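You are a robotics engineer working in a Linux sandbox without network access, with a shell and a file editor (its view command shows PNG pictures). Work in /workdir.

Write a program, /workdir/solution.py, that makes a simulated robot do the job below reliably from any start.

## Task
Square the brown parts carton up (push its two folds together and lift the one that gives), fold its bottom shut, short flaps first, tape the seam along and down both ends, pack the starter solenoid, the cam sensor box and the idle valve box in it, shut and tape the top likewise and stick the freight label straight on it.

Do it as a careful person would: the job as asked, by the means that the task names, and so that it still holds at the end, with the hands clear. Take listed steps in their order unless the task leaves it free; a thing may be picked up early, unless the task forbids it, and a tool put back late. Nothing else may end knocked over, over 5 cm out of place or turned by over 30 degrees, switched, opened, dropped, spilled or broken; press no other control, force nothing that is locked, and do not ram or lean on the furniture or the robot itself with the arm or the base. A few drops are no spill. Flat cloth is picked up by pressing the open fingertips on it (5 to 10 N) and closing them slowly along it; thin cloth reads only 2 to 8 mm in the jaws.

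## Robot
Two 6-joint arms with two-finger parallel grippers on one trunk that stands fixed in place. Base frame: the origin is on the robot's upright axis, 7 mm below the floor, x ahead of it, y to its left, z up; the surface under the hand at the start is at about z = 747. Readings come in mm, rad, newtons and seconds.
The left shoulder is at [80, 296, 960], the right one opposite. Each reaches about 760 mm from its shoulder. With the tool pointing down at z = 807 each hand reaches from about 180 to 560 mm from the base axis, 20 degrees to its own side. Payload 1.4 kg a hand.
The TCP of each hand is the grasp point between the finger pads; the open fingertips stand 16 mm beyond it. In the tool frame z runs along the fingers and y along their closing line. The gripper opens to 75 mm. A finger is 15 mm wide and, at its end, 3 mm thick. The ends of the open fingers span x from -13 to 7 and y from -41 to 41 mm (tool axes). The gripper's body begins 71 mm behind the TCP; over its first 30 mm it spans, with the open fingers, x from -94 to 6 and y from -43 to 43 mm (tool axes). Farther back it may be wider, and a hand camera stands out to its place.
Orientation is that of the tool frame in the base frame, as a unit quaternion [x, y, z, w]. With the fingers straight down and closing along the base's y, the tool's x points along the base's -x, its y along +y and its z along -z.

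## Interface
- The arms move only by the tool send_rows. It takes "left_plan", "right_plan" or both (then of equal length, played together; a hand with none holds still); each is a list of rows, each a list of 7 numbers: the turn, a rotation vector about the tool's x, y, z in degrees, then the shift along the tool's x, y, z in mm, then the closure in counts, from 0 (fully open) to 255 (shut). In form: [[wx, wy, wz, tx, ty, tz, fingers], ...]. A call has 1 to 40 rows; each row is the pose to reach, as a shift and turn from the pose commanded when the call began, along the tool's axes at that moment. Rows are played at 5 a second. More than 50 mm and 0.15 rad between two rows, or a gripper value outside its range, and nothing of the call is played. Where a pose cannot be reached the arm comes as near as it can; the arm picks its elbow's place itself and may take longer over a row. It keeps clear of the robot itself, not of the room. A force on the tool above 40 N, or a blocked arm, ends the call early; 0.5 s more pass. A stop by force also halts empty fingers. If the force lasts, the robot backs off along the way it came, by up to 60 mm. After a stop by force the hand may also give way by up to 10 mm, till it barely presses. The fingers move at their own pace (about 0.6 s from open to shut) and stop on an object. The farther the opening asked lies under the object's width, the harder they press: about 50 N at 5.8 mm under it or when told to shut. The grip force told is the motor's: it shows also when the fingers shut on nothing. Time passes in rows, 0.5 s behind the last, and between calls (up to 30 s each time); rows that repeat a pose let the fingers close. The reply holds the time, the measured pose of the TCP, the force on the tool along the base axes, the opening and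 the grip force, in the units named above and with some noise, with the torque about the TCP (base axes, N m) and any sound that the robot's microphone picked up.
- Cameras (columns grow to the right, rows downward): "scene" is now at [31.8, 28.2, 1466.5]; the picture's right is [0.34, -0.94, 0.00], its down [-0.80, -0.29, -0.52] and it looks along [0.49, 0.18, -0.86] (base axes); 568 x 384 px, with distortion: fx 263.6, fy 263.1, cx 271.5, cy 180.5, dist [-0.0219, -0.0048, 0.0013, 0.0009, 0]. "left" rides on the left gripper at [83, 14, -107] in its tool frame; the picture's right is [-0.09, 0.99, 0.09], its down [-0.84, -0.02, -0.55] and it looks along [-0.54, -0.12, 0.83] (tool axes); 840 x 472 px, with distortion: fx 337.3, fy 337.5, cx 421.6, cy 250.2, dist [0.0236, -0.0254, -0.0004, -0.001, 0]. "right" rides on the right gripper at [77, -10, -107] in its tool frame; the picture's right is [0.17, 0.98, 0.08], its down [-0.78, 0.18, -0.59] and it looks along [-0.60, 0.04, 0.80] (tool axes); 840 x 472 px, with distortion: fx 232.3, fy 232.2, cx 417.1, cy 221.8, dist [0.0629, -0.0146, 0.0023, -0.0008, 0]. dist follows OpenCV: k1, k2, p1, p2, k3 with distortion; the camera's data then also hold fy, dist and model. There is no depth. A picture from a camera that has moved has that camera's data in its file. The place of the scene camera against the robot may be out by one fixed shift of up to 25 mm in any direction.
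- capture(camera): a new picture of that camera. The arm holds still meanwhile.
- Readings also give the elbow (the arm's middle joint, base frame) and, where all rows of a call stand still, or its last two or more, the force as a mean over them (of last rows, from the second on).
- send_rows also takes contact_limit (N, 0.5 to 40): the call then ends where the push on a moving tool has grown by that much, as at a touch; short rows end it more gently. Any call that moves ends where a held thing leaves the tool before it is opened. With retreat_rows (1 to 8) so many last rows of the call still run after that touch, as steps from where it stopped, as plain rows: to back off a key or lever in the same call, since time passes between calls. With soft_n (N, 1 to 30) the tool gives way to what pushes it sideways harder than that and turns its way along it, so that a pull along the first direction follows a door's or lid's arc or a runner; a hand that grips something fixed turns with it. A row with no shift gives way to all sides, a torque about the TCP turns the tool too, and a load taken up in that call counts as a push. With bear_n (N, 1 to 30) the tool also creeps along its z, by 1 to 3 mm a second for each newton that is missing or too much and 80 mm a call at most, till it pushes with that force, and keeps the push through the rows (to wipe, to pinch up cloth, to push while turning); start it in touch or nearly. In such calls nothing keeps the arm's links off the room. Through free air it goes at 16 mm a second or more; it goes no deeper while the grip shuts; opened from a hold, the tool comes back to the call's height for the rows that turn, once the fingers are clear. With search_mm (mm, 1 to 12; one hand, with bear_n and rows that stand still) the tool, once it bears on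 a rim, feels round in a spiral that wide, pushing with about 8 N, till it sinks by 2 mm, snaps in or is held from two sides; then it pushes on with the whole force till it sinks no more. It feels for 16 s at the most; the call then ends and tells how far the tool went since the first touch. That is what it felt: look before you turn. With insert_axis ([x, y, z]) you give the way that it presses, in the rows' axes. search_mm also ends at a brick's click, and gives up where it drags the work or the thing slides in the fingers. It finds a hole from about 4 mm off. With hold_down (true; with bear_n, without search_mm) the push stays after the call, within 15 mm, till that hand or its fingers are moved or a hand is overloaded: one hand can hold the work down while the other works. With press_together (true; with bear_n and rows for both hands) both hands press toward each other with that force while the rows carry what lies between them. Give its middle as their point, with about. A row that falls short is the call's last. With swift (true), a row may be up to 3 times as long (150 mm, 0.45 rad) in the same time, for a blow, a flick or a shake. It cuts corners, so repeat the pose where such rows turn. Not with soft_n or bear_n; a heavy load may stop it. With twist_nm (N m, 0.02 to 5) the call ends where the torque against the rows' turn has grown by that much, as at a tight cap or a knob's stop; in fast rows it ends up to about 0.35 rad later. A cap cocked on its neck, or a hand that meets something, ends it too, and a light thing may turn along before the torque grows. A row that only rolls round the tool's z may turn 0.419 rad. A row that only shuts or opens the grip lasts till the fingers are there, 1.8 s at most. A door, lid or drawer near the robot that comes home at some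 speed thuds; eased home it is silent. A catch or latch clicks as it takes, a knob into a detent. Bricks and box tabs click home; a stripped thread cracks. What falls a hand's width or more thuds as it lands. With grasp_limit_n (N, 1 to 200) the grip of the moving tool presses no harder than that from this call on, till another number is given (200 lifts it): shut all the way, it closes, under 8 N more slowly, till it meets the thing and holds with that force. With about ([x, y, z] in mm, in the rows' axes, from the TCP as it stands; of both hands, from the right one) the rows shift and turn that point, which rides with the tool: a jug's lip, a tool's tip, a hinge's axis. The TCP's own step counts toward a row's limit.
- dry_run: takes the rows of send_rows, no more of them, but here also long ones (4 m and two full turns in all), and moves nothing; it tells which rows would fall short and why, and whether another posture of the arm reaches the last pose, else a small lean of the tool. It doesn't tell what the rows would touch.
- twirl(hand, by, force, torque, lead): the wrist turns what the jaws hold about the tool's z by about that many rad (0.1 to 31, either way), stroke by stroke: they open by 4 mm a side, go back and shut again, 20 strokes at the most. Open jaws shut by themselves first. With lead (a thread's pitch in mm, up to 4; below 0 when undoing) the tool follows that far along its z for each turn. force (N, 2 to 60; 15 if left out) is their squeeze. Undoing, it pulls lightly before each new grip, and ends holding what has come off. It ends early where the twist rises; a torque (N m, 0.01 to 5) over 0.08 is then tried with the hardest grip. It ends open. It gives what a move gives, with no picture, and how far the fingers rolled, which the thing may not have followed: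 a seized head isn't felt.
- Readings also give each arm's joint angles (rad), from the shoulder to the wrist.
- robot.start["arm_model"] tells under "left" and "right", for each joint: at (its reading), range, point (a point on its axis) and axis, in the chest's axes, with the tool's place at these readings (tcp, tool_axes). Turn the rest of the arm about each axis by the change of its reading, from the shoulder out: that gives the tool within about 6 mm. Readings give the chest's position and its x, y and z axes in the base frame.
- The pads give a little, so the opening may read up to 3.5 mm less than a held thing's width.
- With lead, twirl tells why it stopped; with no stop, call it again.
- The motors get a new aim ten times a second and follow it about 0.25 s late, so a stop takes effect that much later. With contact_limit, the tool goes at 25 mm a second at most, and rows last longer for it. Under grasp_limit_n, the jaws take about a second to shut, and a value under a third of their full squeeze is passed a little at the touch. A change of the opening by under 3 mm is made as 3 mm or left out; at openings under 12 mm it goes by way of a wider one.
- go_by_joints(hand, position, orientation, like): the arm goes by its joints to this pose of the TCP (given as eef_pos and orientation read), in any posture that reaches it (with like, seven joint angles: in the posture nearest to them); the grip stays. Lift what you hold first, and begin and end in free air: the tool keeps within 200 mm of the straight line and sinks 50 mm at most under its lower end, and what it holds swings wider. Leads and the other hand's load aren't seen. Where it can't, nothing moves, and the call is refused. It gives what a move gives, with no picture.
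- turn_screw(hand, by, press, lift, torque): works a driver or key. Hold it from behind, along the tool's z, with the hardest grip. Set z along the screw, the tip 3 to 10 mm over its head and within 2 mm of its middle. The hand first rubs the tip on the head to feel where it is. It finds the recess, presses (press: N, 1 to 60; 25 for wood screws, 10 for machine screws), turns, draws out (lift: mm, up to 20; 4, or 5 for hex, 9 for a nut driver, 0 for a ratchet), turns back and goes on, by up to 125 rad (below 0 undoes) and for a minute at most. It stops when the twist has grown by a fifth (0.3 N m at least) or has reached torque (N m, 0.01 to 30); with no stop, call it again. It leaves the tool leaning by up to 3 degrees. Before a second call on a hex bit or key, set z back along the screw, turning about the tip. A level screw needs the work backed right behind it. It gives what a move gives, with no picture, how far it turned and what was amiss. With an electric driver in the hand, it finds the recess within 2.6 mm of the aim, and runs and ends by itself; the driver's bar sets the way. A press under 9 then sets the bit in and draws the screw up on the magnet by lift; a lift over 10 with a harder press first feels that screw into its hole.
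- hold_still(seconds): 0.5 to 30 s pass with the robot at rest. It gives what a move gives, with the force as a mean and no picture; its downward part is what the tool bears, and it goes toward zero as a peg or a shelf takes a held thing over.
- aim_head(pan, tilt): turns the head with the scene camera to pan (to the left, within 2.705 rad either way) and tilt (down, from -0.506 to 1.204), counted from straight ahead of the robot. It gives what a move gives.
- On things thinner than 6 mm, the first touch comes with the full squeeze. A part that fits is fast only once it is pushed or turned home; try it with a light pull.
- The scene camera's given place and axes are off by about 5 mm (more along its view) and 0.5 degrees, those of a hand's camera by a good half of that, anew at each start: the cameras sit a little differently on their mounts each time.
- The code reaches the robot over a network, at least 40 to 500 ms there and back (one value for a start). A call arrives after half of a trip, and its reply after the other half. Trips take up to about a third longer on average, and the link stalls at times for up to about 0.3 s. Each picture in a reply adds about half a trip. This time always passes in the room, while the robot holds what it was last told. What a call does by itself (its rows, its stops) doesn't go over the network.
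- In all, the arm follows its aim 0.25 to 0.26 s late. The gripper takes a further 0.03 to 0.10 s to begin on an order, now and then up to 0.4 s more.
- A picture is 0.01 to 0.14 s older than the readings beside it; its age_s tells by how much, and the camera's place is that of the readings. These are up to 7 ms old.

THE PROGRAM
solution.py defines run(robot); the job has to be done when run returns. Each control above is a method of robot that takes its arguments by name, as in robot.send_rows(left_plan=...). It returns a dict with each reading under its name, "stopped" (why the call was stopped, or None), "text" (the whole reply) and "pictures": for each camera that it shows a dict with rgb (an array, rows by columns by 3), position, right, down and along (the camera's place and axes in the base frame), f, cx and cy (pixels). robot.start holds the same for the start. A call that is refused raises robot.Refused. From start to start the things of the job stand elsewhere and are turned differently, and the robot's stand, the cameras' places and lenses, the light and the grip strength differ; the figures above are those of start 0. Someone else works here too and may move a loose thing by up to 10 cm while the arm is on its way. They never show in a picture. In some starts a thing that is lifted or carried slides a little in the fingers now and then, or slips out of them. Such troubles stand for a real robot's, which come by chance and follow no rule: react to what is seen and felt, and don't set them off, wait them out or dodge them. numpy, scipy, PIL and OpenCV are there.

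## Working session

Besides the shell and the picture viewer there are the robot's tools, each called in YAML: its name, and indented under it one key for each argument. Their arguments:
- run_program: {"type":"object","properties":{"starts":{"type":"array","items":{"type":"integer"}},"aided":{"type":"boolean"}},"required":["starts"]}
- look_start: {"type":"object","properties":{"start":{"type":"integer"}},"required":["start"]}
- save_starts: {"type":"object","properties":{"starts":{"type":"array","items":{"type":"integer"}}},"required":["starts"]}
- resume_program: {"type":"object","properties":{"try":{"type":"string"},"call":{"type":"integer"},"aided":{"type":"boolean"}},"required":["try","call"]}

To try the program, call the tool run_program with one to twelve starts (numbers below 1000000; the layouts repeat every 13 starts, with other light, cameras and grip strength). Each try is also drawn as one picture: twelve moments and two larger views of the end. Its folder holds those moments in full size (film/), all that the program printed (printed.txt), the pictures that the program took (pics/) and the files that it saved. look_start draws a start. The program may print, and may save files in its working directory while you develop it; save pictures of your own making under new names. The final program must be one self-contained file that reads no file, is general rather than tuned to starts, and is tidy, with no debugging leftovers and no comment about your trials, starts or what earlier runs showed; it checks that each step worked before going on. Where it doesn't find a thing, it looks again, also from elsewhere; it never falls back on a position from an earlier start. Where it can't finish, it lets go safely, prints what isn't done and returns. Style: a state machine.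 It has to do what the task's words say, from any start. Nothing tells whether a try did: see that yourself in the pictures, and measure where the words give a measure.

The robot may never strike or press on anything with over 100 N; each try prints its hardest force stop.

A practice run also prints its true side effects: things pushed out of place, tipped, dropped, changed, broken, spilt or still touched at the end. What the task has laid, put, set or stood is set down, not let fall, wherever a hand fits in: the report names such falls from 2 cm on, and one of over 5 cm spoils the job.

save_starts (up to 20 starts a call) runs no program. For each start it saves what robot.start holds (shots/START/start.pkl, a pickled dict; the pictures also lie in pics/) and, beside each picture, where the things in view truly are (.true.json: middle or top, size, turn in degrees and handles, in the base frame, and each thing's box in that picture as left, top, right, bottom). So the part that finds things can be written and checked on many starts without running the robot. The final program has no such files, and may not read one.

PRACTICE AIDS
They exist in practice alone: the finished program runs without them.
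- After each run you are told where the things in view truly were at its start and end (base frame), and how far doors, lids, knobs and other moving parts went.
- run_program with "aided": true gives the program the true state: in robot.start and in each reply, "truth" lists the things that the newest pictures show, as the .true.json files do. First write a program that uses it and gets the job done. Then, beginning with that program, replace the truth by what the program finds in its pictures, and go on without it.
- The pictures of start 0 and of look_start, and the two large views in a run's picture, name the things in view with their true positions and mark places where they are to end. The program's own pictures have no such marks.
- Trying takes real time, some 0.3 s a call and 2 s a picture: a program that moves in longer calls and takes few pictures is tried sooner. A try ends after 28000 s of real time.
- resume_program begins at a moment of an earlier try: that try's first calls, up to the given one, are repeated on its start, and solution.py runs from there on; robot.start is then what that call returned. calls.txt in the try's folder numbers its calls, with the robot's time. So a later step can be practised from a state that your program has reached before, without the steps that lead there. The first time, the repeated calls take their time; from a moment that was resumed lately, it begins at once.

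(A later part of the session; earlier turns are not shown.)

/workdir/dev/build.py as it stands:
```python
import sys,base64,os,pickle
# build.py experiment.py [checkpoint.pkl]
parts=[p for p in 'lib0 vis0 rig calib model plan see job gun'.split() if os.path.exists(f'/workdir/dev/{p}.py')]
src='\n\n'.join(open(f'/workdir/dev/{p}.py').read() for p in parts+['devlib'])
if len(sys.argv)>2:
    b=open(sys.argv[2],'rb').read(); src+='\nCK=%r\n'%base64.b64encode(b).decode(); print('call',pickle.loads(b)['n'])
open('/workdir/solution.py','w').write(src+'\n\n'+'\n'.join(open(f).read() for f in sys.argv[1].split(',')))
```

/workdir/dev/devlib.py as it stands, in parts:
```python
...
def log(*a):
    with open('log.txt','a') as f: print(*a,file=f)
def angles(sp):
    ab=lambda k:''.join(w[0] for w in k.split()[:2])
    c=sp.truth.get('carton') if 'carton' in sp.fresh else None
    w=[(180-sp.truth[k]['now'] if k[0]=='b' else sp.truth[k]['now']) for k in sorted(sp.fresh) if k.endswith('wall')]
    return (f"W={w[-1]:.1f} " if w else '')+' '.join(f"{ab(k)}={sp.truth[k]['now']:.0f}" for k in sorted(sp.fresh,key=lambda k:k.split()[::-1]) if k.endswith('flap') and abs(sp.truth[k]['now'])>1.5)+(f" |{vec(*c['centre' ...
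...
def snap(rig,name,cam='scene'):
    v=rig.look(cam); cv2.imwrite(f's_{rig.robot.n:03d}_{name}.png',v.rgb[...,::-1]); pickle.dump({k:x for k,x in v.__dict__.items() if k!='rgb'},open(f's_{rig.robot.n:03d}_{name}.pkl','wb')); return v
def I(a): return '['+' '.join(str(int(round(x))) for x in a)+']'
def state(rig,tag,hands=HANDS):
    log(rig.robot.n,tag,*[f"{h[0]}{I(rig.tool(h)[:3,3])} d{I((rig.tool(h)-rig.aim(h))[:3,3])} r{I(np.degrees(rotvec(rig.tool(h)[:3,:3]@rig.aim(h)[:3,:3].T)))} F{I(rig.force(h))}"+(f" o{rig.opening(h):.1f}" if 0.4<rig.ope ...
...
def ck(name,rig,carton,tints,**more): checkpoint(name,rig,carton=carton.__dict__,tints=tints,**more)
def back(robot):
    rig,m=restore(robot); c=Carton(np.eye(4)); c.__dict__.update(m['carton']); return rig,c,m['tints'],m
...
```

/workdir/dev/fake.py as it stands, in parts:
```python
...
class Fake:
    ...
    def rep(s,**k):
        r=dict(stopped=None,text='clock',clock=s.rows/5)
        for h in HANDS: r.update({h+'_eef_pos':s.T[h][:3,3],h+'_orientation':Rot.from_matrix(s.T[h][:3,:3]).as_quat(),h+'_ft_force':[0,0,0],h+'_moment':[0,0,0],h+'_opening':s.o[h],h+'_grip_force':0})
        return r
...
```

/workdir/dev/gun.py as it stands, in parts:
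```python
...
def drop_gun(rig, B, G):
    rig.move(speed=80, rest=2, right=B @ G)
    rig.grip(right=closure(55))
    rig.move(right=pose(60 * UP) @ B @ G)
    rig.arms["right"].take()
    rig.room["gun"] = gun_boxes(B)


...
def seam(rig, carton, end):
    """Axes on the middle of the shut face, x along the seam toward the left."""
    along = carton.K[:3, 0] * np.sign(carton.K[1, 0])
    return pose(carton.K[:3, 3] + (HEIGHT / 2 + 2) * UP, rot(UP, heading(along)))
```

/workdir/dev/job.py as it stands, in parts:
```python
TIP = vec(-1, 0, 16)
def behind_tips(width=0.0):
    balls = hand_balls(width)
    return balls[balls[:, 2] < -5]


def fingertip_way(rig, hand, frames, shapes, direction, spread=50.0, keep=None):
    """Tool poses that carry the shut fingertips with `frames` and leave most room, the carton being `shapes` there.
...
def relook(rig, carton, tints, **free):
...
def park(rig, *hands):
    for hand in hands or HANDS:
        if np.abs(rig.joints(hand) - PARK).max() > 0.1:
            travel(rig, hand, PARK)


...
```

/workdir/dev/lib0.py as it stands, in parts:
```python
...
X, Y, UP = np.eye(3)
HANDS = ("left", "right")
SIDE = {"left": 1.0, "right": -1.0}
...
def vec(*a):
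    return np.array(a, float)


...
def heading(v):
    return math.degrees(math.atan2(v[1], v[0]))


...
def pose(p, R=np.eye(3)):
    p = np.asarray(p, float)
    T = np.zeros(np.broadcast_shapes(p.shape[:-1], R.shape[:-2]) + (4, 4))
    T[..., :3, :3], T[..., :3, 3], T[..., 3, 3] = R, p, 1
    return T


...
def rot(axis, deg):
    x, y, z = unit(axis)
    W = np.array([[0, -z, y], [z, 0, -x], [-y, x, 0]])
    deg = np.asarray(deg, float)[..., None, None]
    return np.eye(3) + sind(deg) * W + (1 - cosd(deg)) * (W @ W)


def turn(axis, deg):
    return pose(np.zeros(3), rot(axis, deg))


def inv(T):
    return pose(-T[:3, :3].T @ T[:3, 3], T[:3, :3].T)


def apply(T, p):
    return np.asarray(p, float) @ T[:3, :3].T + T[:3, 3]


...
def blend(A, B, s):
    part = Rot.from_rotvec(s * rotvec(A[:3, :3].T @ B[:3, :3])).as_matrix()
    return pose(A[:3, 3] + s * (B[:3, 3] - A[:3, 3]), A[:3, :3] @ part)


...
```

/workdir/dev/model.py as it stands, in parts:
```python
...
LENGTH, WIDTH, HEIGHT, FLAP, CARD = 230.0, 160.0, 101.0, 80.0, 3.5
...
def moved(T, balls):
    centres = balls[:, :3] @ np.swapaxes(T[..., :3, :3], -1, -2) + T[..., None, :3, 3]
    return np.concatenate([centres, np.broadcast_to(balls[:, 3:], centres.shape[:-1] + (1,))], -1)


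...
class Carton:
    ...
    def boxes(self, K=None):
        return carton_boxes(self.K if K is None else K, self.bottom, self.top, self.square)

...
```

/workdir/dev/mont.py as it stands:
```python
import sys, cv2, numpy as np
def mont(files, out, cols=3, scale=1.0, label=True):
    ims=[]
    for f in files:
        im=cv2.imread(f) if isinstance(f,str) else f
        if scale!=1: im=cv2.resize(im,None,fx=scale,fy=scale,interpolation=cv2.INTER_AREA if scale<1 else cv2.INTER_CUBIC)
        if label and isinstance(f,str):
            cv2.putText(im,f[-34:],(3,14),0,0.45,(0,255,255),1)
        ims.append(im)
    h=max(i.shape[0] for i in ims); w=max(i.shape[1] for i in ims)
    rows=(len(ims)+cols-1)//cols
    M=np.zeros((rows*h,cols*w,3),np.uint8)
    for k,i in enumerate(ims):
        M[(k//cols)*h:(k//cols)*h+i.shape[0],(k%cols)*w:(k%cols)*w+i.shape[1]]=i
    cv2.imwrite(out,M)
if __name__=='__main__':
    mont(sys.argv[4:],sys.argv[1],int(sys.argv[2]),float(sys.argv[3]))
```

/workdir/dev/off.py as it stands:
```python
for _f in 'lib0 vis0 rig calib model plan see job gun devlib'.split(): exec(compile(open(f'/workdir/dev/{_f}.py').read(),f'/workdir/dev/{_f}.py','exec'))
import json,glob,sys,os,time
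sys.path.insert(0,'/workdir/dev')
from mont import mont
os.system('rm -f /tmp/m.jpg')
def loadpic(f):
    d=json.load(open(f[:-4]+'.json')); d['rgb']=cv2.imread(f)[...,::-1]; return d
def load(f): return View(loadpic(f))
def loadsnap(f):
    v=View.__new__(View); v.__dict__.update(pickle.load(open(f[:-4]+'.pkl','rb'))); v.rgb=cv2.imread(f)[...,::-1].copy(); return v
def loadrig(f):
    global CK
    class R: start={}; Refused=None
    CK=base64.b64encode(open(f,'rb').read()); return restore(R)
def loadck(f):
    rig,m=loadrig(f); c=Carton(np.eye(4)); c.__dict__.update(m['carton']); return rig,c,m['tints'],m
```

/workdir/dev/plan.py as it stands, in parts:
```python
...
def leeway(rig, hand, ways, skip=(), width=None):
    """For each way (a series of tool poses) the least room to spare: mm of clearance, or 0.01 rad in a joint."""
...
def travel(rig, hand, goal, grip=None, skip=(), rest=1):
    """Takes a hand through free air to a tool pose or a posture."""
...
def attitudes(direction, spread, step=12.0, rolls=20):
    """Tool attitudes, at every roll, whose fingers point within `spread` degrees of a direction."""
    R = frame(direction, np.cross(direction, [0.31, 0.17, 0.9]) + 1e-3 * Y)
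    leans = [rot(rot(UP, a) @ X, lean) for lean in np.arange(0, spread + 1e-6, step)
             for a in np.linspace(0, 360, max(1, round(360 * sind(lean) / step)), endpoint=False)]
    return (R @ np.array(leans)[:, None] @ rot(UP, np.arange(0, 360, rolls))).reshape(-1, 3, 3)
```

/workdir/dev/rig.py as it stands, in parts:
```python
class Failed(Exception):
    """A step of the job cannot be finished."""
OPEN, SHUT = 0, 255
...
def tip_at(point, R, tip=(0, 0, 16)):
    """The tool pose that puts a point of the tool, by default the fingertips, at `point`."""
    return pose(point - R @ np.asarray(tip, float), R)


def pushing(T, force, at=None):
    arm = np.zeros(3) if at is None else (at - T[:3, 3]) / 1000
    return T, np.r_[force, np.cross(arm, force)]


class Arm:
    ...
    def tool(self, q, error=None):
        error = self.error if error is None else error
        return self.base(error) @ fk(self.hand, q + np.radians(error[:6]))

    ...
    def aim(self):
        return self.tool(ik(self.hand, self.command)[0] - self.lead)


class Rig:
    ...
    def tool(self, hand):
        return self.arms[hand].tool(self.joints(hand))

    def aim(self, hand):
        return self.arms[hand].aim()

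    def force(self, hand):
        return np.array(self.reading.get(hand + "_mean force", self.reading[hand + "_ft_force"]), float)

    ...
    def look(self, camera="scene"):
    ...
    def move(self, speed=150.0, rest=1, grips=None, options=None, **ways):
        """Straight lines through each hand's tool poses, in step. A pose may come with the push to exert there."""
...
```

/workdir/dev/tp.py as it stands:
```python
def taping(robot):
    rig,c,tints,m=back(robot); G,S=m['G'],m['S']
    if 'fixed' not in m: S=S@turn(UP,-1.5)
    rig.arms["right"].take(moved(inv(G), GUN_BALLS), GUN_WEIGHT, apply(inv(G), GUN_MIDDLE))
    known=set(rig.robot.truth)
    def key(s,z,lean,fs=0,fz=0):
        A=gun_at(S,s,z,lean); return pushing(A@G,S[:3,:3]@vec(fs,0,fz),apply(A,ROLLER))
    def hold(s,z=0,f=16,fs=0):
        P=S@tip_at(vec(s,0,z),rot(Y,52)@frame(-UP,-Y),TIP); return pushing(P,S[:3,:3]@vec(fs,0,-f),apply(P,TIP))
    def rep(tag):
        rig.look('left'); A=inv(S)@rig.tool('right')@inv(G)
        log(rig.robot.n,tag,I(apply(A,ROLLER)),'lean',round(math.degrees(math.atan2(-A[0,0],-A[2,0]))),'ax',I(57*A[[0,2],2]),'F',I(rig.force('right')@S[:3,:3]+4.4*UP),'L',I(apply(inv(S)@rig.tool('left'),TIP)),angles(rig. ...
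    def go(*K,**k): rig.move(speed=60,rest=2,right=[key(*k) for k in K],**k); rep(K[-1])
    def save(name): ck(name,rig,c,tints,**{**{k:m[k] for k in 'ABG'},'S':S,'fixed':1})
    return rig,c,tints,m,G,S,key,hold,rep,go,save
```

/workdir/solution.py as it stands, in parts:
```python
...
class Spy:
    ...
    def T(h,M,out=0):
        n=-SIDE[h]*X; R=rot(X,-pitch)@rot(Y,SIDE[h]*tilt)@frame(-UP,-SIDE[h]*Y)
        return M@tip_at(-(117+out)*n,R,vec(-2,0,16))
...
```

```bash
cd /workdir; cat > dev/e24.py <<'E'
def squeeze_test(rig,c,tints,F,share=0.6):
    S=seam(rig,c,1); C=pose(c.K[:3,3],S[:3,:3]); K0=c.K; E=vec(0,-84,-HEIGHT/2-FLAP)
    ths=np.linspace(0,90,7)
    def M(th): return pose(th/90*vec(-190,-20,0))@C@turn(UP,-15*th/90)@pose(E)@turn(X,th)@pose(-E)
    Ms=[M(t) for t in ths]; ways={}
    for h in HANDS:
        p=vec(SIDE[h]*117,50,-25); out=vec(SIDE[h]*14,0,0)
        fr=[Ms[0]@pose(p+out)]+[m@pose(p)@turn(X,-(1-share)*t) for m,t in zip(Ms,ths)]; fr+=[fr[-1]@pose(out)]
        ways[h]=fingertip_way(rig,h,fr,[c.boxes(m@inv(C)@K0) for m in Ms[:1]+Ms+Ms[-1:]],-SIDE[h]*X,72)
    def key(h,k,F): return pushing(ways[h][k+1],-F*SIDE[h]*Ms[k][:3,0],apply(ways[h][k+1],TIP))
    def rep(k):
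        rig.look(); t=rig.robot.truth; log(ths[k],*[I(apply(inv(Ms[k])@rig.tool(h),TIP)) for h in HANDS],*[I(rig.force(h)@C[:3,:3]) for h in HANDS],angles(rig.robot).split('|')[-1],I(apply(Ms[k],[0,-82,0])))
    for h in HANDS: travel(rig,h,ways[h][0],SHUT)
    def go(ks,F): rig.move(speed=80,rest=2,**{h:[key(h,k,F) for k in ks] for h in HANDS}); rep(ks[-1])
    go([0],0); go([0],F); go([1],F); snap(rig,'a'); go([2,3],F); snap(rig,'b'); go([4,5],F); go([6],F); snap(rig,'c')
    rig.move(speed=80,**{h:list(ways[h][-2:]) for h in HANDS}); rep(6); snap(rig,'d')
def main(robot):
    rig,c,tints,m,G,S,key,hold,rep,go,save=taping(robot)
    go((90,13,45,0,-3),(90,16,45,0,0),(90,125,55)); park(rig,'left')
    travel(rig,'right',pose(50*UP)@m['B']@G); drop_gun(rig,m['B'],G); park(rig)
    c.bottom[:]=90; relook(rig,c,tints); save('taped')
    squeeze_test(rig,c,tints,10)
E
./b dev/tp.py,dev/e24.py runs/040_start8/ck_end.pkl | cut -c1-300 | tail -1; grep way /tmp/fake/log.txt
```

```text
90.0 [131 50 -25] [-131 50 -25] [0 0 0] [0 0 0]  [501 -152 736] 49.0 s
way left 29 [-0.9 -0.3 -0.3] [-0.   0.8 -0.7]
way right 30 [ 0.7 -0.7 -0.3] [ 0.1  0.5 -0.9]
```

resume_program:
  try: "040_start8"
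  call: 255
  aided: true

```text
start 8: the program ran to its end; ended at 547 s after 29 calls; force stops 0; side effects: none; picture: runs/043_start8/film.png
truly, at the start (base frame, mm): brown parts carton middle [378.0, -123.0, 734.0], turned -96.0 degrees; starter solenoid middle [320.0, 281.0, 756.0], turned 68.0 degrees; brown parts carton inside top [334.0, -118.0, 816.0], turned -96.0 degrees; cam sensor box middle [309.0, 148.0, 752.0], turned 46.0 degrees; idle valve box middle [412.0, 137.0, 757.0], turned 110.0 degrees; freight label middle [549.0, 137.0, 808.0], turned -69.0 degrees; brown parts carton left wall middle [382.0, -88.0, 741.0], turned to 2.0 degrees (shut 90.0, open 0.0); brown parts carton front bottom flap middle [287.0, -113.0, 734.0], turned to 0.0 degrees (shut 90.0, open 0.0); brown parts carton left bottom flap middle [295.0, -79.0, 741.0], turned to 0.0 degrees (shut 90.0, open 0.0); brown parts carton back wall middle [362.0, -282.0, 744.0], turned to 178.0 degrees (shut 90.0, open 0.0); brown parts carton front top flap middle [469.0, -132.0, 734.0], turned to 0.0 degrees (shut 90.0, open 0.0); brown parts carton left top flap middle [469.0, -97.0, 741.0], turned to 0.0 degrees (shut 90.0, open 0.0); brown parts carton back bottom flap middle [271.0, -272.0, 744.0], turned to 0.0 degrees (shut 90.0, open 0.0); brown parts carton back top flap middle [453.0, -291.0, 744.0], turned to 0.0 degrees (shut 90.0, open 0.0); label feeder middle [574.0, 146.0, 770.0], turned -69.0 degrees; red tape gun middle [470.0, -464.0, 761.0], turned -20.0 degrees
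truly, at the end (base frame, mm): brown parts carton middle [537.0, -144.0, 734.0], turned 93.0 degrees; starter solenoid middle [320.0, 281.0, 756.0], turned 68.0 degrees; brown parts carton inside top [582.0, -142.0, 816.0], turned 93.0 degrees; cam sensor box middle [309.0, 148.0, 752.0], turned 46.0 degrees; idle valve box middle [412.0, 138.0, 757.0], turned 109.0 degrees; freight label middle [549.0, 137.0, 808.0], turned -69.0 degrees; brown parts carton right top flap middle [444.0, -31.0, 816.0], turned to -1.0 degrees (shut 90.0, open 0.0); brown parts carton left top flap middle [456.0, -264.0, 816.0], turned to 1.5 degrees (shut 90.0, open 0.0); brown parts carton right wall middle [531.0, -27.0, 816.0], turned to 89.6 degrees (shut 90.0, open 0.0); brown parts carton left wall middle [543.0, -261.0, 816.0], turned to 89.6 degrees (shut 90.0, open 0.0); brown parts carton back top flap middle [446.0, -148.0, 897.0], turned to 0.9 degrees (shut 90.0, open 0.0); brown parts carton right bottom flap middle [580.0, -65.0, 816.0], turned to 90.0 degrees (shut 90.0, open 0.0); brown parts carton back wall middle [537.0, -143.0, 898.0], turned to 90.4 degrees (shut 90.0, open 0.0); brown parts carton left bottom flap middle [588.0, -218.0, 816.0], turned to 90.0 degrees (shut 90.0, open 0.0); brown parts carton back bottom flap middle [587.0, -141.0, 857.0], turned to 90.2 degrees (shut 90.0, open 0.0); brown parts carton front top flap middle [446.0, -149.0, 735.0], turned to 1.1 degrees (shut 90.0, open 0.0)
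truly, parts that move: brown parts carton left wall turns from 90 (shut) to 0 (open) degrees: 2 at the start, 2 to 89.6 on the way, 89.6 at the end; brown parts carton front bottom flap turns from 90 (shut) to 0 (open) degrees: 0 at the start, 0 to 90.3 on the way, 90.3 at the end; brown parts carton left bottom flap turns from 90 (shut) to 0 (open) degrees: 0 at the start, 0 to 90.1 on the way, 90 at the end; brown parts carton back wall turns from 90 (shut) to 0 (open) degrees: 178 at the start, 90.4 to 178 on the way, 90.4 at the end; brown parts carton front top flap turns from 90 (shut) to 0 (open) degrees: 0 at the start, 0 to 6.8 on the way, 1.1 at the end; brown parts carton left top flap turns from 90 (shut) to 0 (open) degrees: 0 at the start, 0 to 1.5 on the way, 1.5 at the end; brown parts carton back bottom flap turns from 90 (shut) to 0 (open) degrees: 0 at the start, 0 to 90.3 on the way, 90.2 at the end; brown parts carton back top flap turns from 90 (shut) to 0 (open) degrees: 0 at the start, 0 to 0.9 on the way, 0.9 at the end
```

```bash
cd /workdir; ./last 3 0.9
```

```text
/workdir/runs/043_start8
NOTE 256 ['heard: snap']
257 (90, 125, 55) [91 0 128] lean 54 ax [0 -1] F [-2 2 -1] L [373 -28 11] W=89.6 bb=90 fb=90 lb=90 rb=90 |[ 544 -112  864] y103 t90 []
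seen [478 -131 865] 105 moved [1 0 0] 88 [90 90 90 90] [0 0 0 0] 0.78  |[ 544 -112  864] y103 t90
checkpoint taped 264
way left 29 [-0.9 -0.3 -0.3] [-0.   0.8 -0.7]
way right 30 [ 0.7 -0.7 -0.3] [ 0.1  0.5 -0.9]
0.0 [120 49 -27] [-120 50 -25] [1 1 0] [-2 -1 0] [ 544 -112  864] y104 t90 [557 -109 865]
0.0 [118 49 -24] [-117 51 -24] [11 0 -1] [-10 0 0] [ 543 -112  864] y104 t90 [557 -109 865]
15.0 [117 50 -27] [-118 50 -28] [10 0 -1] [-11 -1 -2] [ 546 -111  861] y102 t78 [560 -109 861]
45.0 [117 51 -25] [-119 49 -24] [10 -1 0] [-10 2 0] [ 549 -119  831] y97 t48 [557 -117 828]
75.0 [119 49 -27] [-116 57 -17] [12 0 0] [-10 3 2] [ 564 -133  811] y93 t40 [529 -137 770]
90.0 [119 49 -26] [-116 60 -19] [13 0 0] [-11 3 2] [ 568 -145  808] y92 t38 [503 -150 736]
90.0 [129 45 -28] [-129 52 -26] [-1 -1 0] [0 0 0] [ 562 -144  746] y94 t13 [503 -150 736]
```

View /tmp/m.jpg

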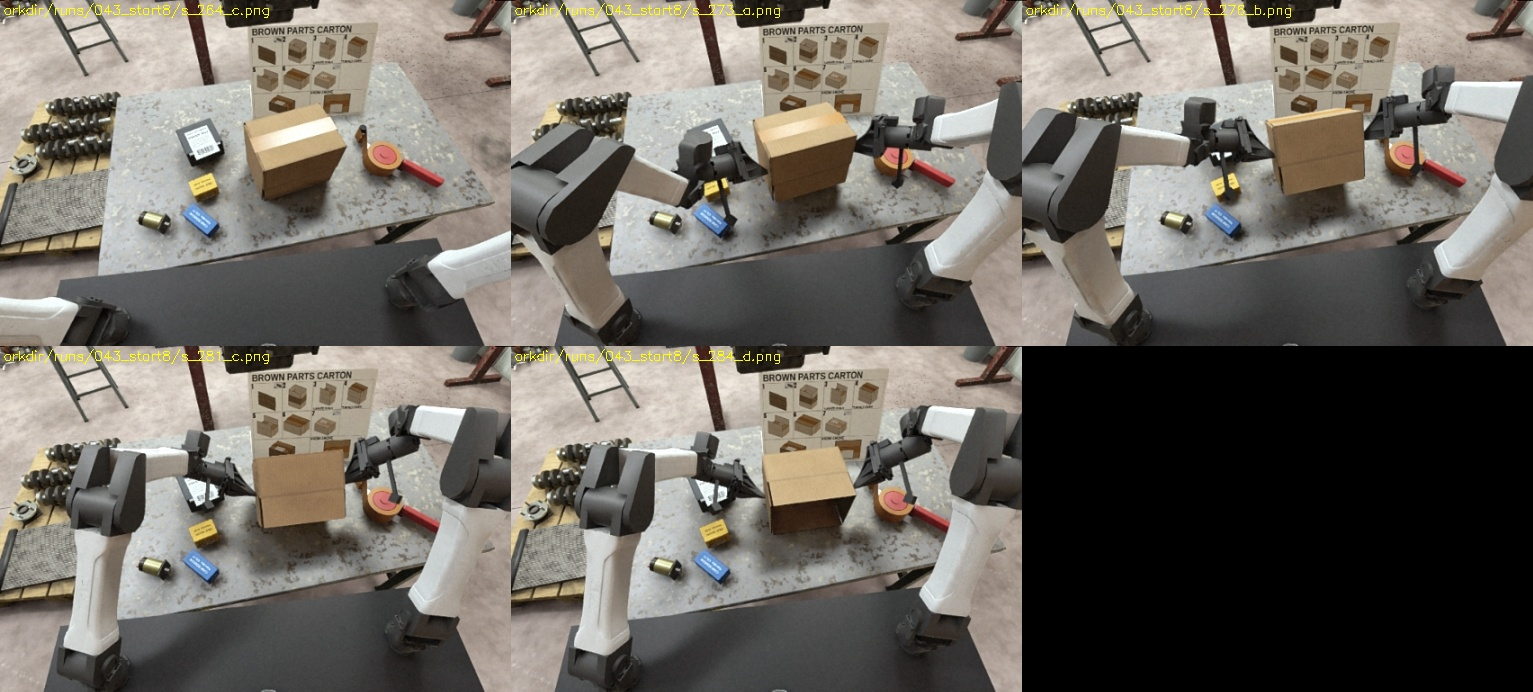

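```bash
cd /workdir; cat > dev/clamp.py <<'E'
def clamp_way(rig, hand, frames, rolls, half):
    """Tool poses that keep the shut fingertips on a wall whose outward normal is the x of `frames`, and roll it."""
    R = attitudes(-X, 48)
    slant = -R[:, 0, 2]
    R = R[:, None] @ rot(UP, -np.outer(2 / (1 + slant), rolls))
    points = np.outer(half + np.r_[16, np.zeros(len(rolls) - 2), 16], X)
    local = tip_at(points, R, TIP)
    balls = moved(local, behind_tips())
    spare = np.minimum(leeway(rig, hand, frames @ local, ("carton", "arm"), 0.0),
                       3 * (balls[..., 0] - balls[..., 3] - half).min((1, 2)) + 10)
    best = np.argmax(np.minimum(spare, 22) + 25 * slant)
    return spare[best], frames @ local[best]


def clamp(rig, carton, goals, force=10.0):
    """Takes the stiff carton between the hands and slides it, or turns it over, to the handiest of the goals."""
    point, best = vec(0, 0, -20), (0,)
    for goal in goals:
        over = goal[2, 2] * carton.K[2, 2] < 0
        for axis, half in ((X, LENGTH / 2 + 2), (Y, WIDTH / 2 + 4)):
            axis = axis * np.sign(carton.K[1, :3] @ axis)
            K = goal if goal[1, :3] @ axis > 0 else goal @ turn(UP, 180)
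            A, B = (pose(apply(T, point), rot(UP, heading(T[:3, :3] @ axis))) for T in (carton.K, K))
            shares = np.r_[0, 0, np.linspace(0, 1, 9), 1, 1]
            frames = np.array([blend(A, B, s) for s in shares])
            if over:
                frames[2:-2, 2, 3] = rig.table + 185
            for angle in (180, -180) if over else (0,):
                ways = {"left": clamp_way(rig, "left", frames, angle * shares, half),
                        "right": clamp_way(rig, "right", frames @ turn(UP, 180), -angle * shares, half)}
                best = max(best, (min(w[0] for w in ways.values()), K, frames, ways), key=lambda b: b[0])
        if best[0] > 12:
            break
    if not best[0]:
        raise Failed("the hands cannot take the carton between them")
    _, K, frames, ways = best
    log('clamp', round(best[0]), I(K[:3, 3]), round(heading(K[:3, 0])), [w[1][1][:3, 2] for w in ways.values()])
    for hand in HANDS:
        travel(rig, hand, ways[hand][1][0], SHUT, rest=0)
    keys = {h: [pushing(T, -force * SIDE[h] * F[:3, 0], apply(T, TIP)) for T, F in zip(w[1:-1], frames[1:-1])]
            for h, (_, w) in ways.items()}
    rig.move(speed=70, **{h: [ways[h][1][1], keys[h][0]] for h in HANDS})
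    for part in (slice(1, 4), slice(4, 7), slice(7, 10), slice(10, 11)):
        rig.move(speed=150, **{h: keys[h][part] for h in HANDS}); snap(rig, 'cl'); state(rig, 'clamp')
    rig.move(speed=50, **{h: list(ways[h][1][-2:]) for h in HANDS})
    carton.K = K
    rig.room["carton"] = carton.boxes()
    park(rig)


def upright(rig, x, y, yaw):
    return pose([x, y, rig.table + HEIGHT / 2 + 2], rot(UP, yaw) @ rot(X, 180))
E
sed -i "s/job gun'/job gun clamp pack top label find'/" dev/build.py; sed -i "s/for _f in 'lib0 vis0 rig calib model plan see job gun devlib'.split():/import os\nfor _f in [p for p in 'lib0 vis0 rig calib model plan see job gun clamp pack top label find devlib'.split() if os.path.exists(f'\/workdir\/dev\/{p}.py')]:/" dev/off.py
cat > dev/e25.py <<'E'
def main(robot):
    rig,c,tints,m=back(robot); c.square=90.
    clamp(rig,c,[upright(rig,x,y,w) for x,y,w in ((380,-110,60),(400,-110,70),(440,-110,80))]); relook(rig,c,tints); ck('up',rig,c,tints,**{k:m[k] for k in 'ABG'})
E
time ./b dev/e25.py runs/043_start8/ck_taped.pkl
```

```text
call 264
fake: clamp 7 [440 -110 787] 80 [array([ 0.6, -0.7, -0.4]), array([ 0.1,  0.9, -0.5])]
seen [440 -110 787] 80 moved [0 0 0] 90 [90 90 90 90] [0 0 0 0] 1.0 
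checkpoint up 279 38.0 s
real	0m1.880s
user	0m1.722s
sys	0m0.274s
```

resume_program:
  try: "043_start8"
  call: 264
  aided: true

```text
start 8: the program ran to its end; ended at 561 s after 15 calls; force stops 0; side effects: none; picture: runs/044_start8/film.png
truly, at the start (base frame, mm): brown parts carton middle [378.0, -123.0, 734.0], turned -96.0 degrees; starter solenoid middle [320.0, 281.0, 756.0], turned 68.0 degrees; brown parts carton inside top [334.0, -118.0, 816.0], turned -96.0 degrees; cam sensor box middle [309.0, 148.0, 752.0], turned 46.0 degrees; idle valve box middle [412.0, 137.0, 757.0], turned 110.0 degrees; freight label middle [549.0, 137.0, 808.0], turned -69.0 degrees; brown parts carton left wall middle [382.0, -88.0, 741.0], turned to 2.0 degrees (shut 90.0, open 0.0); brown parts carton front bottom flap middle [287.0, -113.0, 734.0], turned to 0.0 degrees (shut 90.0, open 0.0); brown parts carton left bottom flap middle [295.0, -79.0, 741.0], turned to 0.0 degrees (shut 90.0, open 0.0); brown parts carton back wall middle [362.0, -282.0, 744.0], turned to 178.0 degrees (shut 90.0, open 0.0); brown parts carton front top flap middle [469.0, -132.0, 734.0], turned to 0.0 degrees (shut 90.0, open 0.0); brown parts carton left top flap middle [469.0, -97.0, 741.0], turned to 0.0 degrees (shut 90.0, open 0.0); brown parts carton back bottom flap middle [271.0, -272.0, 744.0], turned to 0.0 degrees (shut 90.0, open 0.0); brown parts carton back top flap middle [453.0, -291.0, 744.0], turned to 0.0 degrees (shut 90.0, open 0.0); label feeder middle [574.0, 146.0, 770.0], turned -69.0 degrees; red tape gun middle [470.0, -464.0, 761.0], turned -20.0 degrees
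truly, at the end (base frame, mm): brown parts carton middle [622.0, -335.0, 819.0], turned -98.0 degrees; starter solenoid middle [320.0, 281.0, 756.0], turned 68.0 degrees; cam sensor box middle [309.0, 148.0, 752.0], turned 46.0 degrees; idle valve box middle [412.0, 138.0, 757.0], turned 109.0 degrees; freight label middle [549.0, 137.0, 808.0], turned -69.0 degrees; red tape gun middle [437.0, -471.0, 761.0], turned 46.0 degrees; brown parts carton right top flap middle [530.0, -405.0, 940.0], turned to -0.6 degrees (shut 90.0, open 0.0); brown parts carton right wall middle [525.0, -433.0, 857.0], turned to 89.8 degrees (shut 90.0, open 0.0)
truly, parts that move: brown parts carton left wall turns from 90 (shut) to 0 (open) degrees: 2 at the start, 2 to 2 on the way, 2 at the end; brown parts carton front bottom flap turns from 90 (shut) to 0 (open) degrees: 0 at the start, 0 to 90.3 on the way, 90.3 at the end; brown parts carton left bottom flap turns from 90 (shut) to 0 (open) degrees: 0 at the start, 0 to 90.1 on the way, 90 at the end; brown parts carton back wall turns from 90 (shut) to 0 (open) degrees: 178 at the start, 90.2 to 178 on the way, 90.2 at the end; brown parts carton front top flap turns from 90 (shut) to 0 (open) degrees: 0 at the start, 0 to 19.1 on the way, 12.4 at the end; brown parts carton left top flap turns from 90 (shut) to 0 (open) degrees: 0 at the start, 0 to 0 on the way, 0 at the end; brown parts carton back bottom flap turns from 90 (shut) to 0 (open) degrees: 0 at the start, 0 to 90.3 on the way, 90.3 at the end; brown parts carton back top flap turns from 90 (shut) to 0 (open) degrees: 0 at the start, -20.3 to 0.7 on the way, -19.9 at the end
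```

```bash
cd /workdir; ./last 3 0.8 | sed 's/W=.*|//'
```

```text
/workdir/runs/044_start8
clamp 7 [440 -110 787] 80 [array([ 0.6, -0.7, -0.4]), array([ 0.1,  0.9, -0.5])]
269 clamp l[431 -27 950] d[-10 -28 23] r[-5 -3 -5] F[1 -1 0] r[469 -226 935] d[-14 29 8] r[5 5 3] F[1 -1 0] [533 -81 864] y103 t90
271 clamp l[433 -24 949] d[-16 -37 24] r[-6 -2 -8] F[0 -1 0] r[430 -215 937] d[-17 33 12] r[8 3 5] F[1 0 0] [533 -81 864] y103 t90
273 clamp l[429 -19 946] d[-28 -39 20] r[-5 -1 -10] F[-1 0 0] r[402 -204 941] d[-10 34 15] r[6 -1 8] F[1 -2 1] [533 -81 864] y103 t90
275 clamp l[463 -29 922] d[6 -49 108] r[-12 -17 -10] F[-2 8 16] r[445 -199 915] d[33 39 101] r[4 -26 14] F[-4 -3 16] [573 -73 860] y105 t90
seen [440 -110 787] 80 moved [0 0 0] 90 [90 90 90 90] [0 0 0 0] 0.0 [ 622 -335  819] y-98 t90
checkpoint up 279
```

View /tmp/m.jpg

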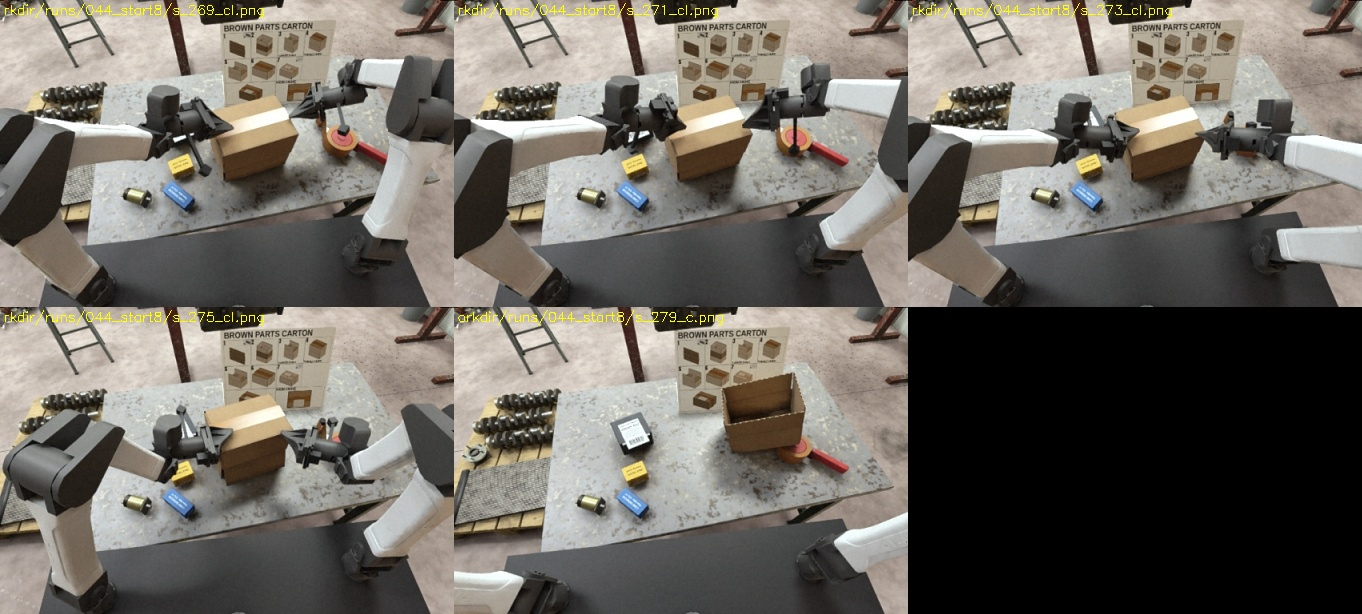

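```bash
cd /workdir; cat > dev/e26.py <<'E'
def main(robot):
    rig,c,tints,m=back(robot); c.square=90.
    S=seam(rig,c,1); C=pose(c.K[:3,3],S[:3,:3]); W={}
    for h in HANDS:
        p=vec(SIDE[h]*117,0,-20); fr=[C@pose(p+SIDE[h]*14*X),C@pose(p),C@pose(p+30*UP)]
        W[h]=fingertip_way(rig,h,fr,[c.boxes()]*3,-SIDE[h]*X,60)
    def rep(tag):
        rig.look(); t=rig.robot.truth
        log(tag,*[I(apply(inv(C)@rig.tool(h),TIP)) for h in HANDS],*[rig.force(h)@C[:3,:3] for h in HANDS],[t[k]['centre'][2] for k in ('carton','back wall','left bottom flap','right bottom flap')])
    for h in HANDS: travel(rig,h,W[h][0],SHUT)
    def go(k,F,sp=40): rig.move(speed=sp,rest=3,**{h:pushing(W[h][k],-F*SIDE[h]*C[:3,0],apply(W[h][k],TIP)) for h in HANDS})
    go(1,0)
    for F in (10,18,26):
        go(1,F,80); rep(F); go(2,F); rep('up'); rig.robot.hold_still(seconds=4); rep('wait'); go(1,F); rep('down')
    go(1,0,80); go(0,0)
E
./b dev/e26.py runs/043_start8/ck_taped.pkl | tail -1; grep way /tmp/fake/log.txt
```

```text
down [70 6 22] [-19 27 18] [0. 0. 0.] [0. 0. 0.] [864.0, 864.0, 911.0, 911.0] 33.2 s
way left 30 [-1.   0.1 -0.2] [ 0.1  0.9 -0.3]
way right 30 [ 0.8 -0.4 -0.4] [ 0.   0.8 -0.7]
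```

resume_program:
  try: "043_start8"
  call: 264
  aided: true

```text
start 8: the program ran to its end; ended at 572 s after 29 calls; force stops 0; side effects: none; picture: runs/045_start8/film.png
truly, at the start (base frame, mm): brown parts carton middle [378.0, -123.0, 734.0], turned -96.0 degrees; starter solenoid middle [320.0, 281.0, 756.0], turned 68.0 degrees; brown parts carton inside top [334.0, -118.0, 816.0], turned -96.0 degrees; cam sensor box middle [309.0, 148.0, 752.0], turned 46.0 degrees; idle valve box middle [412.0, 137.0, 757.0], turned 110.0 degrees; freight label middle [549.0, 137.0, 808.0], turned -69.0 degrees; brown parts carton left wall middle [382.0, -88.0, 741.0], turned to 2.0 degrees (shut 90.0, open 0.0); brown parts carton front bottom flap middle [287.0, -113.0, 734.0], turned to 0.0 degrees (shut 90.0, open 0.0); brown parts carton left bottom flap middle [295.0, -79.0, 741.0], turned to 0.0 degrees (shut 90.0, open 0.0); brown parts carton back wall middle [362.0, -282.0, 744.0], turned to 178.0 degrees (shut 90.0, open 0.0); brown parts carton front top flap middle [469.0, -132.0, 734.0], turned to 0.0 degrees (shut 90.0, open 0.0); brown parts carton left top flap middle [469.0, -97.0, 741.0], turned to 0.0 degrees (shut 90.0, open 0.0); brown parts carton back bottom flap middle [271.0, -272.0, 744.0], turned to 0.0 degrees (shut 90.0, open 0.0); brown parts carton back top flap middle [453.0, -291.0, 744.0], turned to 0.0 degrees (shut 90.0, open 0.0); label feeder middle [574.0, 146.0, 770.0], turned -69.0 degrees; red tape gun middle [470.0, -464.0, 761.0], turned -20.0 degrees
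truly, at the end (base frame, mm): starter solenoid middle [320.0, 281.0, 756.0], turned 68.0 degrees; brown parts carton inside top [466.0, -131.0, 909.0], turned 102.0 degrees; cam sensor box middle [309.0, 148.0, 752.0], turned 46.0 degrees; idle valve box middle [412.0, 138.0, 757.0], turned 109.0 degrees; freight label middle [549.0, 137.0, 808.0], turned -69.0 degrees; brown parts carton left wall middle [490.0, -244.0, 864.0], turned to 89.7 degrees (shut 90.0, open 0.0); brown parts carton right wall middle [442.0, -16.0, 864.0], turned to 89.7 degrees (shut 90.0, open 0.0); brown parts carton right top flap middle [442.0, -16.0, 777.0], turned to -0.0 degrees (shut 90.0, open 0.0); brown parts carton left top flap middle [490.0, -244.0, 777.0], turned to 1.1 degrees (shut 90.0, open 0.0); brown parts carton left bottom flap middle [482.0, -205.0, 911.0], turned to 89.9 degrees (shut 90.0, open 0.0); brown parts carton right bottom flap middle [450.0, -56.0, 911.0], turned to 89.9 degrees (shut 90.0, open 0.0); brown parts carton back bottom flap middle [426.0, -138.0, 914.0], turned to 90.2 degrees (shut 90.0, open 0.0); brown parts carton front bottom flap middle [506.0, -122.0, 914.0], turned to 90.2 degrees (shut 90.0, open 0.0); brown parts carton back wall middle [386.0, -147.0, 864.0], turned to 90.3 degrees (shut 90.0, open 0.0); brown parts carton back top flap middle [386.0, -147.0, 773.0], turned to 0.3 degrees (shut 90.0, open 0.0); red tape gun middle [437.0, -471.0, 761.0], turned 47.0 degrees
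truly, parts that move: brown parts carton left wall turns from 90 (shut) to 0 (open) degrees: 2 at the start, 2 to 89.7 on the way, 89.7 at the end; brown parts carton front bottom flap turns from 90 (shut) to 0 (open) degrees: 0 at the start, 0 to 90.3 on the way, 90.2 at the end; brown parts carton left bottom flap turns from 90 (shut) to 0 (open) degrees: 0 at the start, 0 to 90 on the way, 89.9 at the end; brown parts carton back wall turns from 90 (shut) to 0 (open) degrees: 178 at the start, 90.3 to 178 on the way, 90.3 at the end; brown parts carton front top flap turns from 90 (shut) to 0 (open) degrees: 0 at the start, 0 to 0 on the way, 0 at the end; brown parts carton left top flap turns from 90 (shut) to 0 (open) degrees: 0 at the start, 0 to 1.2 on the way, 1.1 at the end; brown parts carton back bottom flap turns from 90 (shut) to 0 (open) degrees: 0 at the start, 0 to 90.3 on the way, 90.2 at the end; brown parts carton back top flap turns from 90 (shut) to 0 (open) degrees: 0 at the start, 0 to 0.7 on the way, 0.3 at the end
```

```bash
cd /workdir; ./last
```

```text
/workdir/runs/045_start8
way left 30 [-1.   0.1 -0.2] [ 0.1  0.9 -0.3]
way right 30 [ 0.8 -0.4 -0.4] [ 0.   0.8 -0.7]
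10 [118 -2 -19] [-117 1 -18] [10.  -0.3 -0.5] [-9.7  0.4  0.1] [864.0, 864.0, 911.0, 911.0]
up [118 -3 6] [-117 2 6] [10.1 -0.9 -1.5] [-10.3   0.1  -1.3] [864.0, 888.0, 934.0, 935.0]
wait [118 -3 6] [-117 2 6] [10.1 -0.9 -1.5] [-10.3   0.1  -1.3] [864.0, 888.0, 934.0, 935.0]
down [118 -2 -18] [-117 1 -18] [10.2  0.6  0.2] [-9.5  0.4 -0.1] [864.0, 864.0, 911.0, 911.0]
18 [117 -4 -18] [-115 1 -17] [18.9  0.1 -0.1] [-18.5   0.6  -0.3] [864.0, 864.0, 911.0, 911.0]
up [117 -4 5] [-115 1 6] [17.6 -0.8 -1.8] [-17.7   0.9  -0.9] [864.0, 887.0, 934.0, 934.0]
wait [117 -4 5] [-115 1 6] [17.6 -0.8 -1.8] [-17.7   0.9  -0.9] [864.0, 887.0, 934.0, 934.0]
down [117 -4 -18] [-115 2 -17] [18.2 -0.   0.8] [-17.5   0.8  -0.1] [864.0, 864.0, 912.0, 911.0]
26 [116 -5 -18] [-114 1 -17] [27.5 -0.3  0.3] [-26.    1.2  -0.4] [864.0, 864.0, 911.0, 911.0]
up [116 -9 6] [-113 2 8] [25.7 -2.4 -1.8] [-25.9   1.2  -1.1] [864.0, 888.0, 935.0, 934.0]
wait [116 -9 6] [-113 2 8] [25.7 -2.4 -1.8] [-25.9   1.2  -1.1] [864.0, 888.0, 935.0, 934.0]
down [115 -12 -17] [-114 2 -16] [26.3 -0.6  1. ] [-24.9   1.6   0.1] [864.0, 864.0, 911.0, 911.0]
```

```bash
cd /workdir; ls runs/044_start8/film; sed -n 262,272p runs/044_start8/calls.txt | cut -c1-200; python3 dev/mont.py /tmp/m.jpg 2 1 $(ls runs/044_start8/film/* | sed -n '2p;3p;5p;7p')
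```

```text
00_493s.png
01_521s.png
02_521s.png
03_521s.png
04_536s.png
05_541s.png
06_541s.png
07_546s.png
08_548s.png
09_561s.png
10_561s.png
11_561s.png
262 517.1 s send_rows
263 520.8 s send_rows
264 520.9 s capture
265 526.5 s send_rows
266 529.8 s send_rows
267 532.0 s send_rows
268 536.0 s send_rows
269 536.1 s capture
270 540.7 s send_rows
271 540.9 s capture
272 545.6 s send_rows
```

View /tmp/m.jpg

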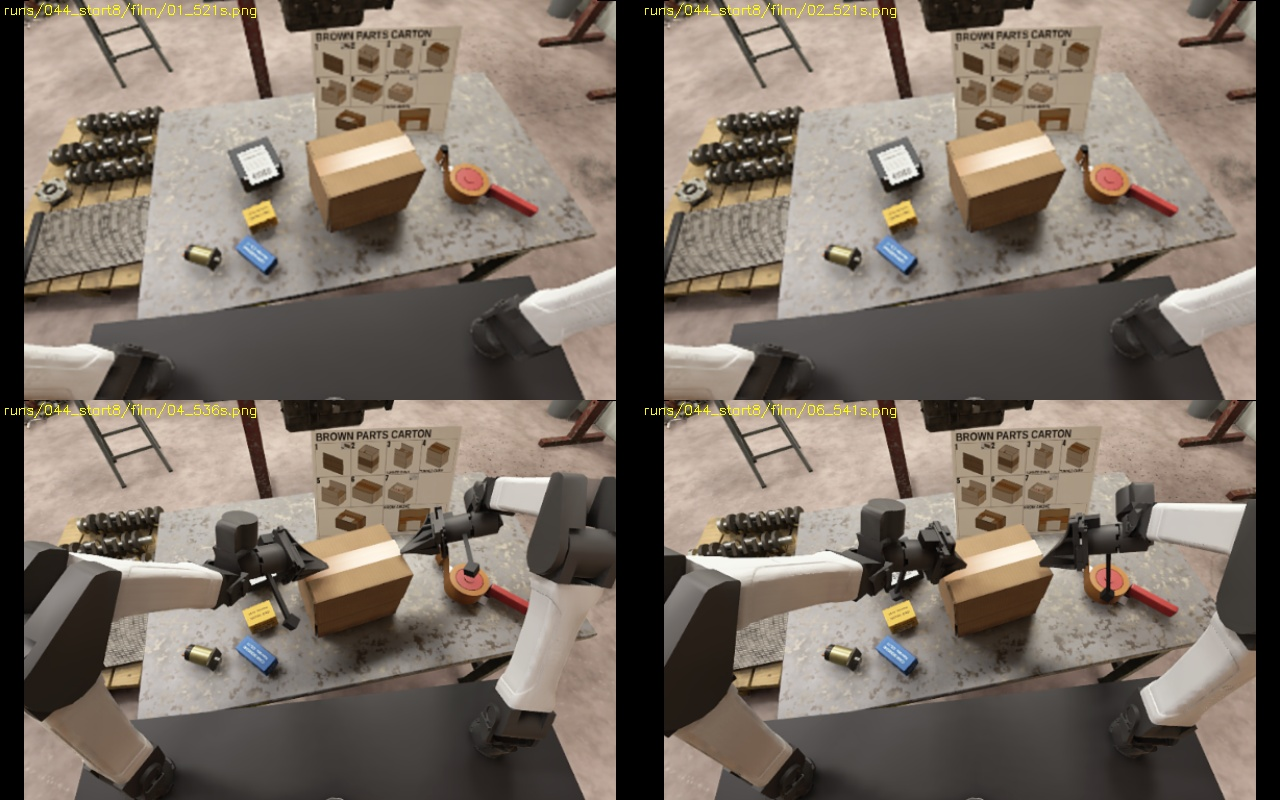

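```bash
cd /workdir; python3 - <<'E'
s=open('dev/clamp.py').read()
a=s.index("    keys = {h:"); b=s.index("    rig.move(speed=50")
s=s[:a]+'''    def key(h, k, f=force, up=0.0):
        T = pose(up * UP) @ ways[h][1][k]
        return pushing(T, -f * SIDE[h] * frames[k, :3, 0] + (1.1 if 1 < k < 11 or up else 0) * UP, apply(T, TIP))

    def rep(tag):
        snap(rig, 'cl'); t = rig.robot.truth
        log(tag, *[I(apply(rig.tool(h), TIP) - apply(rig.aim(h), TIP)) + I(rig.force(h)) for h in HANDS], [(k[0], I(t[k]['centre'])) for k in ('carton', 'back wall') if k in rig.robot.fresh])
        return np.linalg.norm(rig.force('left')) > 5
    rig.move(speed=70, **{h: [ways[h][1][1], key(h, 1)] for h in HANDS}); rep('squeezed')
    for f in (16, 12, 9, 7, 5, 3):
        rig.move(speed=50, rest=2, **{h: key(h, 1, f, 14) for h in HANDS}); rep(f)
    rig.move(speed=70, **{h: [key(h, 1, 0), key(h, 1)] for h in HANDS})
    for part in ([2], [3, 4], [5, 6], [7, 8], [9, 10], [11]):
        rig.move(speed=90, **{h: [key(h, k) for k in part] for h in HANDS})
        if not rep(part): return
'''+s[b:]
s=s.replace("force=10.0","force=16.0")
open('dev/clamp.py','w').write(s)
E
sed -i "s/h+'_ft_force':\[0,0,0\]/h+'_ft_force':[0,9,0]/" dev/fake.py; ./b dev/e25.py runs/043_start8/ck_taped.pkl | tail -2
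```

```text
seen [440 -110 787] 80 moved [0 0 0] 90 [90 90 90 90] [0 0 0 0] 1.0 
checkpoint up 297 58.6 s
```

resume_program:
  try: "043_start8"
  call: 264
  aided: true

```text
start 8: the program ran to its end; ended at 549 s after 20 calls; force stops 0; side effects: none; picture: runs/046_start8/film.png
truly, at the start (base frame, mm): brown parts carton middle [378.0, -123.0, 734.0], turned -96.0 degrees; starter solenoid middle [320.0, 281.0, 756.0], turned 68.0 degrees; brown parts carton inside top [334.0, -118.0, 816.0], turned -96.0 degrees; cam sensor box middle [309.0, 148.0, 752.0], turned 46.0 degrees; idle valve box middle [412.0, 137.0, 757.0], turned 110.0 degrees; freight label middle [549.0, 137.0, 808.0], turned -69.0 degrees; brown parts carton left wall middle [382.0, -88.0, 741.0], turned to 2.0 degrees (shut 90.0, open 0.0); brown parts carton front bottom flap middle [287.0, -113.0, 734.0], turned to 0.0 degrees (shut 90.0, open 0.0); brown parts carton left bottom flap middle [295.0, -79.0, 741.0], turned to 0.0 degrees (shut 90.0, open 0.0); brown parts carton back wall middle [362.0, -282.0, 744.0], turned to 178.0 degrees (shut 90.0, open 0.0); brown parts carton front top flap middle [469.0, -132.0, 734.0], turned to 0.0 degrees (shut 90.0, open 0.0); brown parts carton left top flap middle [469.0, -97.0, 741.0], turned to 0.0 degrees (shut 90.0, open 0.0); brown parts carton back bottom flap middle [271.0, -272.0, 744.0], turned to 0.0 degrees (shut 90.0, open 0.0); brown parts carton back top flap middle [453.0, -291.0, 744.0], turned to 0.0 degrees (shut 90.0, open 0.0); label feeder middle [574.0, 146.0, 770.0], turned -69.0 degrees; red tape gun middle [470.0, -464.0, 761.0], turned -20.0 degrees
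truly, at the end (base frame, mm): brown parts carton middle [536.0, -72.0, 864.0], turned 103.0 degrees; starter solenoid middle [320.0, 281.0, 756.0], turned 68.0 degrees; brown parts carton inside top [456.0, -90.0, 909.0], turned 103.0 degrees; cam sensor box middle [309.0, 148.0, 752.0], turned 46.0 degrees; idle valve box middle [412.0, 138.0, 757.0], turned 109.0 degrees; freight label middle [549.0, 137.0, 808.0], turned -69.0 degrees; brown parts carton left bottom flap middle [473.0, -164.0, 911.0], turned to 90.0 degrees (shut 90.0, open 0.0); brown parts carton left wall middle [482.0, -204.0, 864.0], turned to 89.9 degrees (shut 90.0, open 0.0); brown parts carton back bottom flap middle [416.0, -99.0, 914.0], turned to 90.2 degrees (shut 90.0, open 0.0); brown parts carton front bottom flap middle [496.0, -81.0, 914.0], turned to 90.3 degrees (shut 90.0, open 0.0); brown parts carton back wall middle [376.0, -108.0, 864.0], turned to 90.1 degrees (shut 90.0, open 0.0); brown parts carton right wall middle [430.0, 24.0, 864.0], turned to 89.9 degrees (shut 90.0, open 0.0); brown parts carton left top flap middle [481.0, -203.0, 777.0], turned to 1.1 degrees (shut 90.0, open 0.0); brown parts carton back top flap middle [377.0, -108.0, 773.0], turned to 0.7 degrees (shut 90.0, open 0.0); brown parts carton right top flap middle [430.0, 24.0, 777.0], turned to -0.0 degrees (shut 90.0, open 0.0); red tape gun middle [437.0, -471.0, 761.0], turned 47.0 degrees
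truly, parts that move: brown parts carton left wall turns from 90 (shut) to 0 (open) degrees: 2 at the start, 2 to 89.9 on the way, 89.9 at the end; brown parts carton front bottom flap turns from 90 (shut) to 0 (open) degrees: 0 at the start, 0 to 90.3 on the way, 90.3 at the end; brown parts carton left bottom flap turns from 90 (shut) to 0 (open) degrees: 0 at the start, 0 to 90 on the way, 90 at the end; brown parts carton back wall turns from 90 (shut) to 0 (open) degrees: 178 at the start, 90.1 to 178 on the way, 90.1 at the end; brown parts carton front top flap turns from 90 (shut) to 0 (open) degrees: 0 at the start, 0 to 0 on the way, 0 at the end; brown parts carton left top flap turns from 90 (shut) to 0 (open) degrees: 0 at the start, 0 to 1.2 on the way, 1.1 at the end; brown parts carton back bottom flap turns from 90 (shut) to 0 (open) degrees: 0 at the start, 0 to 90.3 on the way, 90.2 at the end; brown parts carton back top flap turns from 90 (shut) to 0 (open) degrees: 0 at the start, 0 to 0.7 on the way, 0.7 at the end
```

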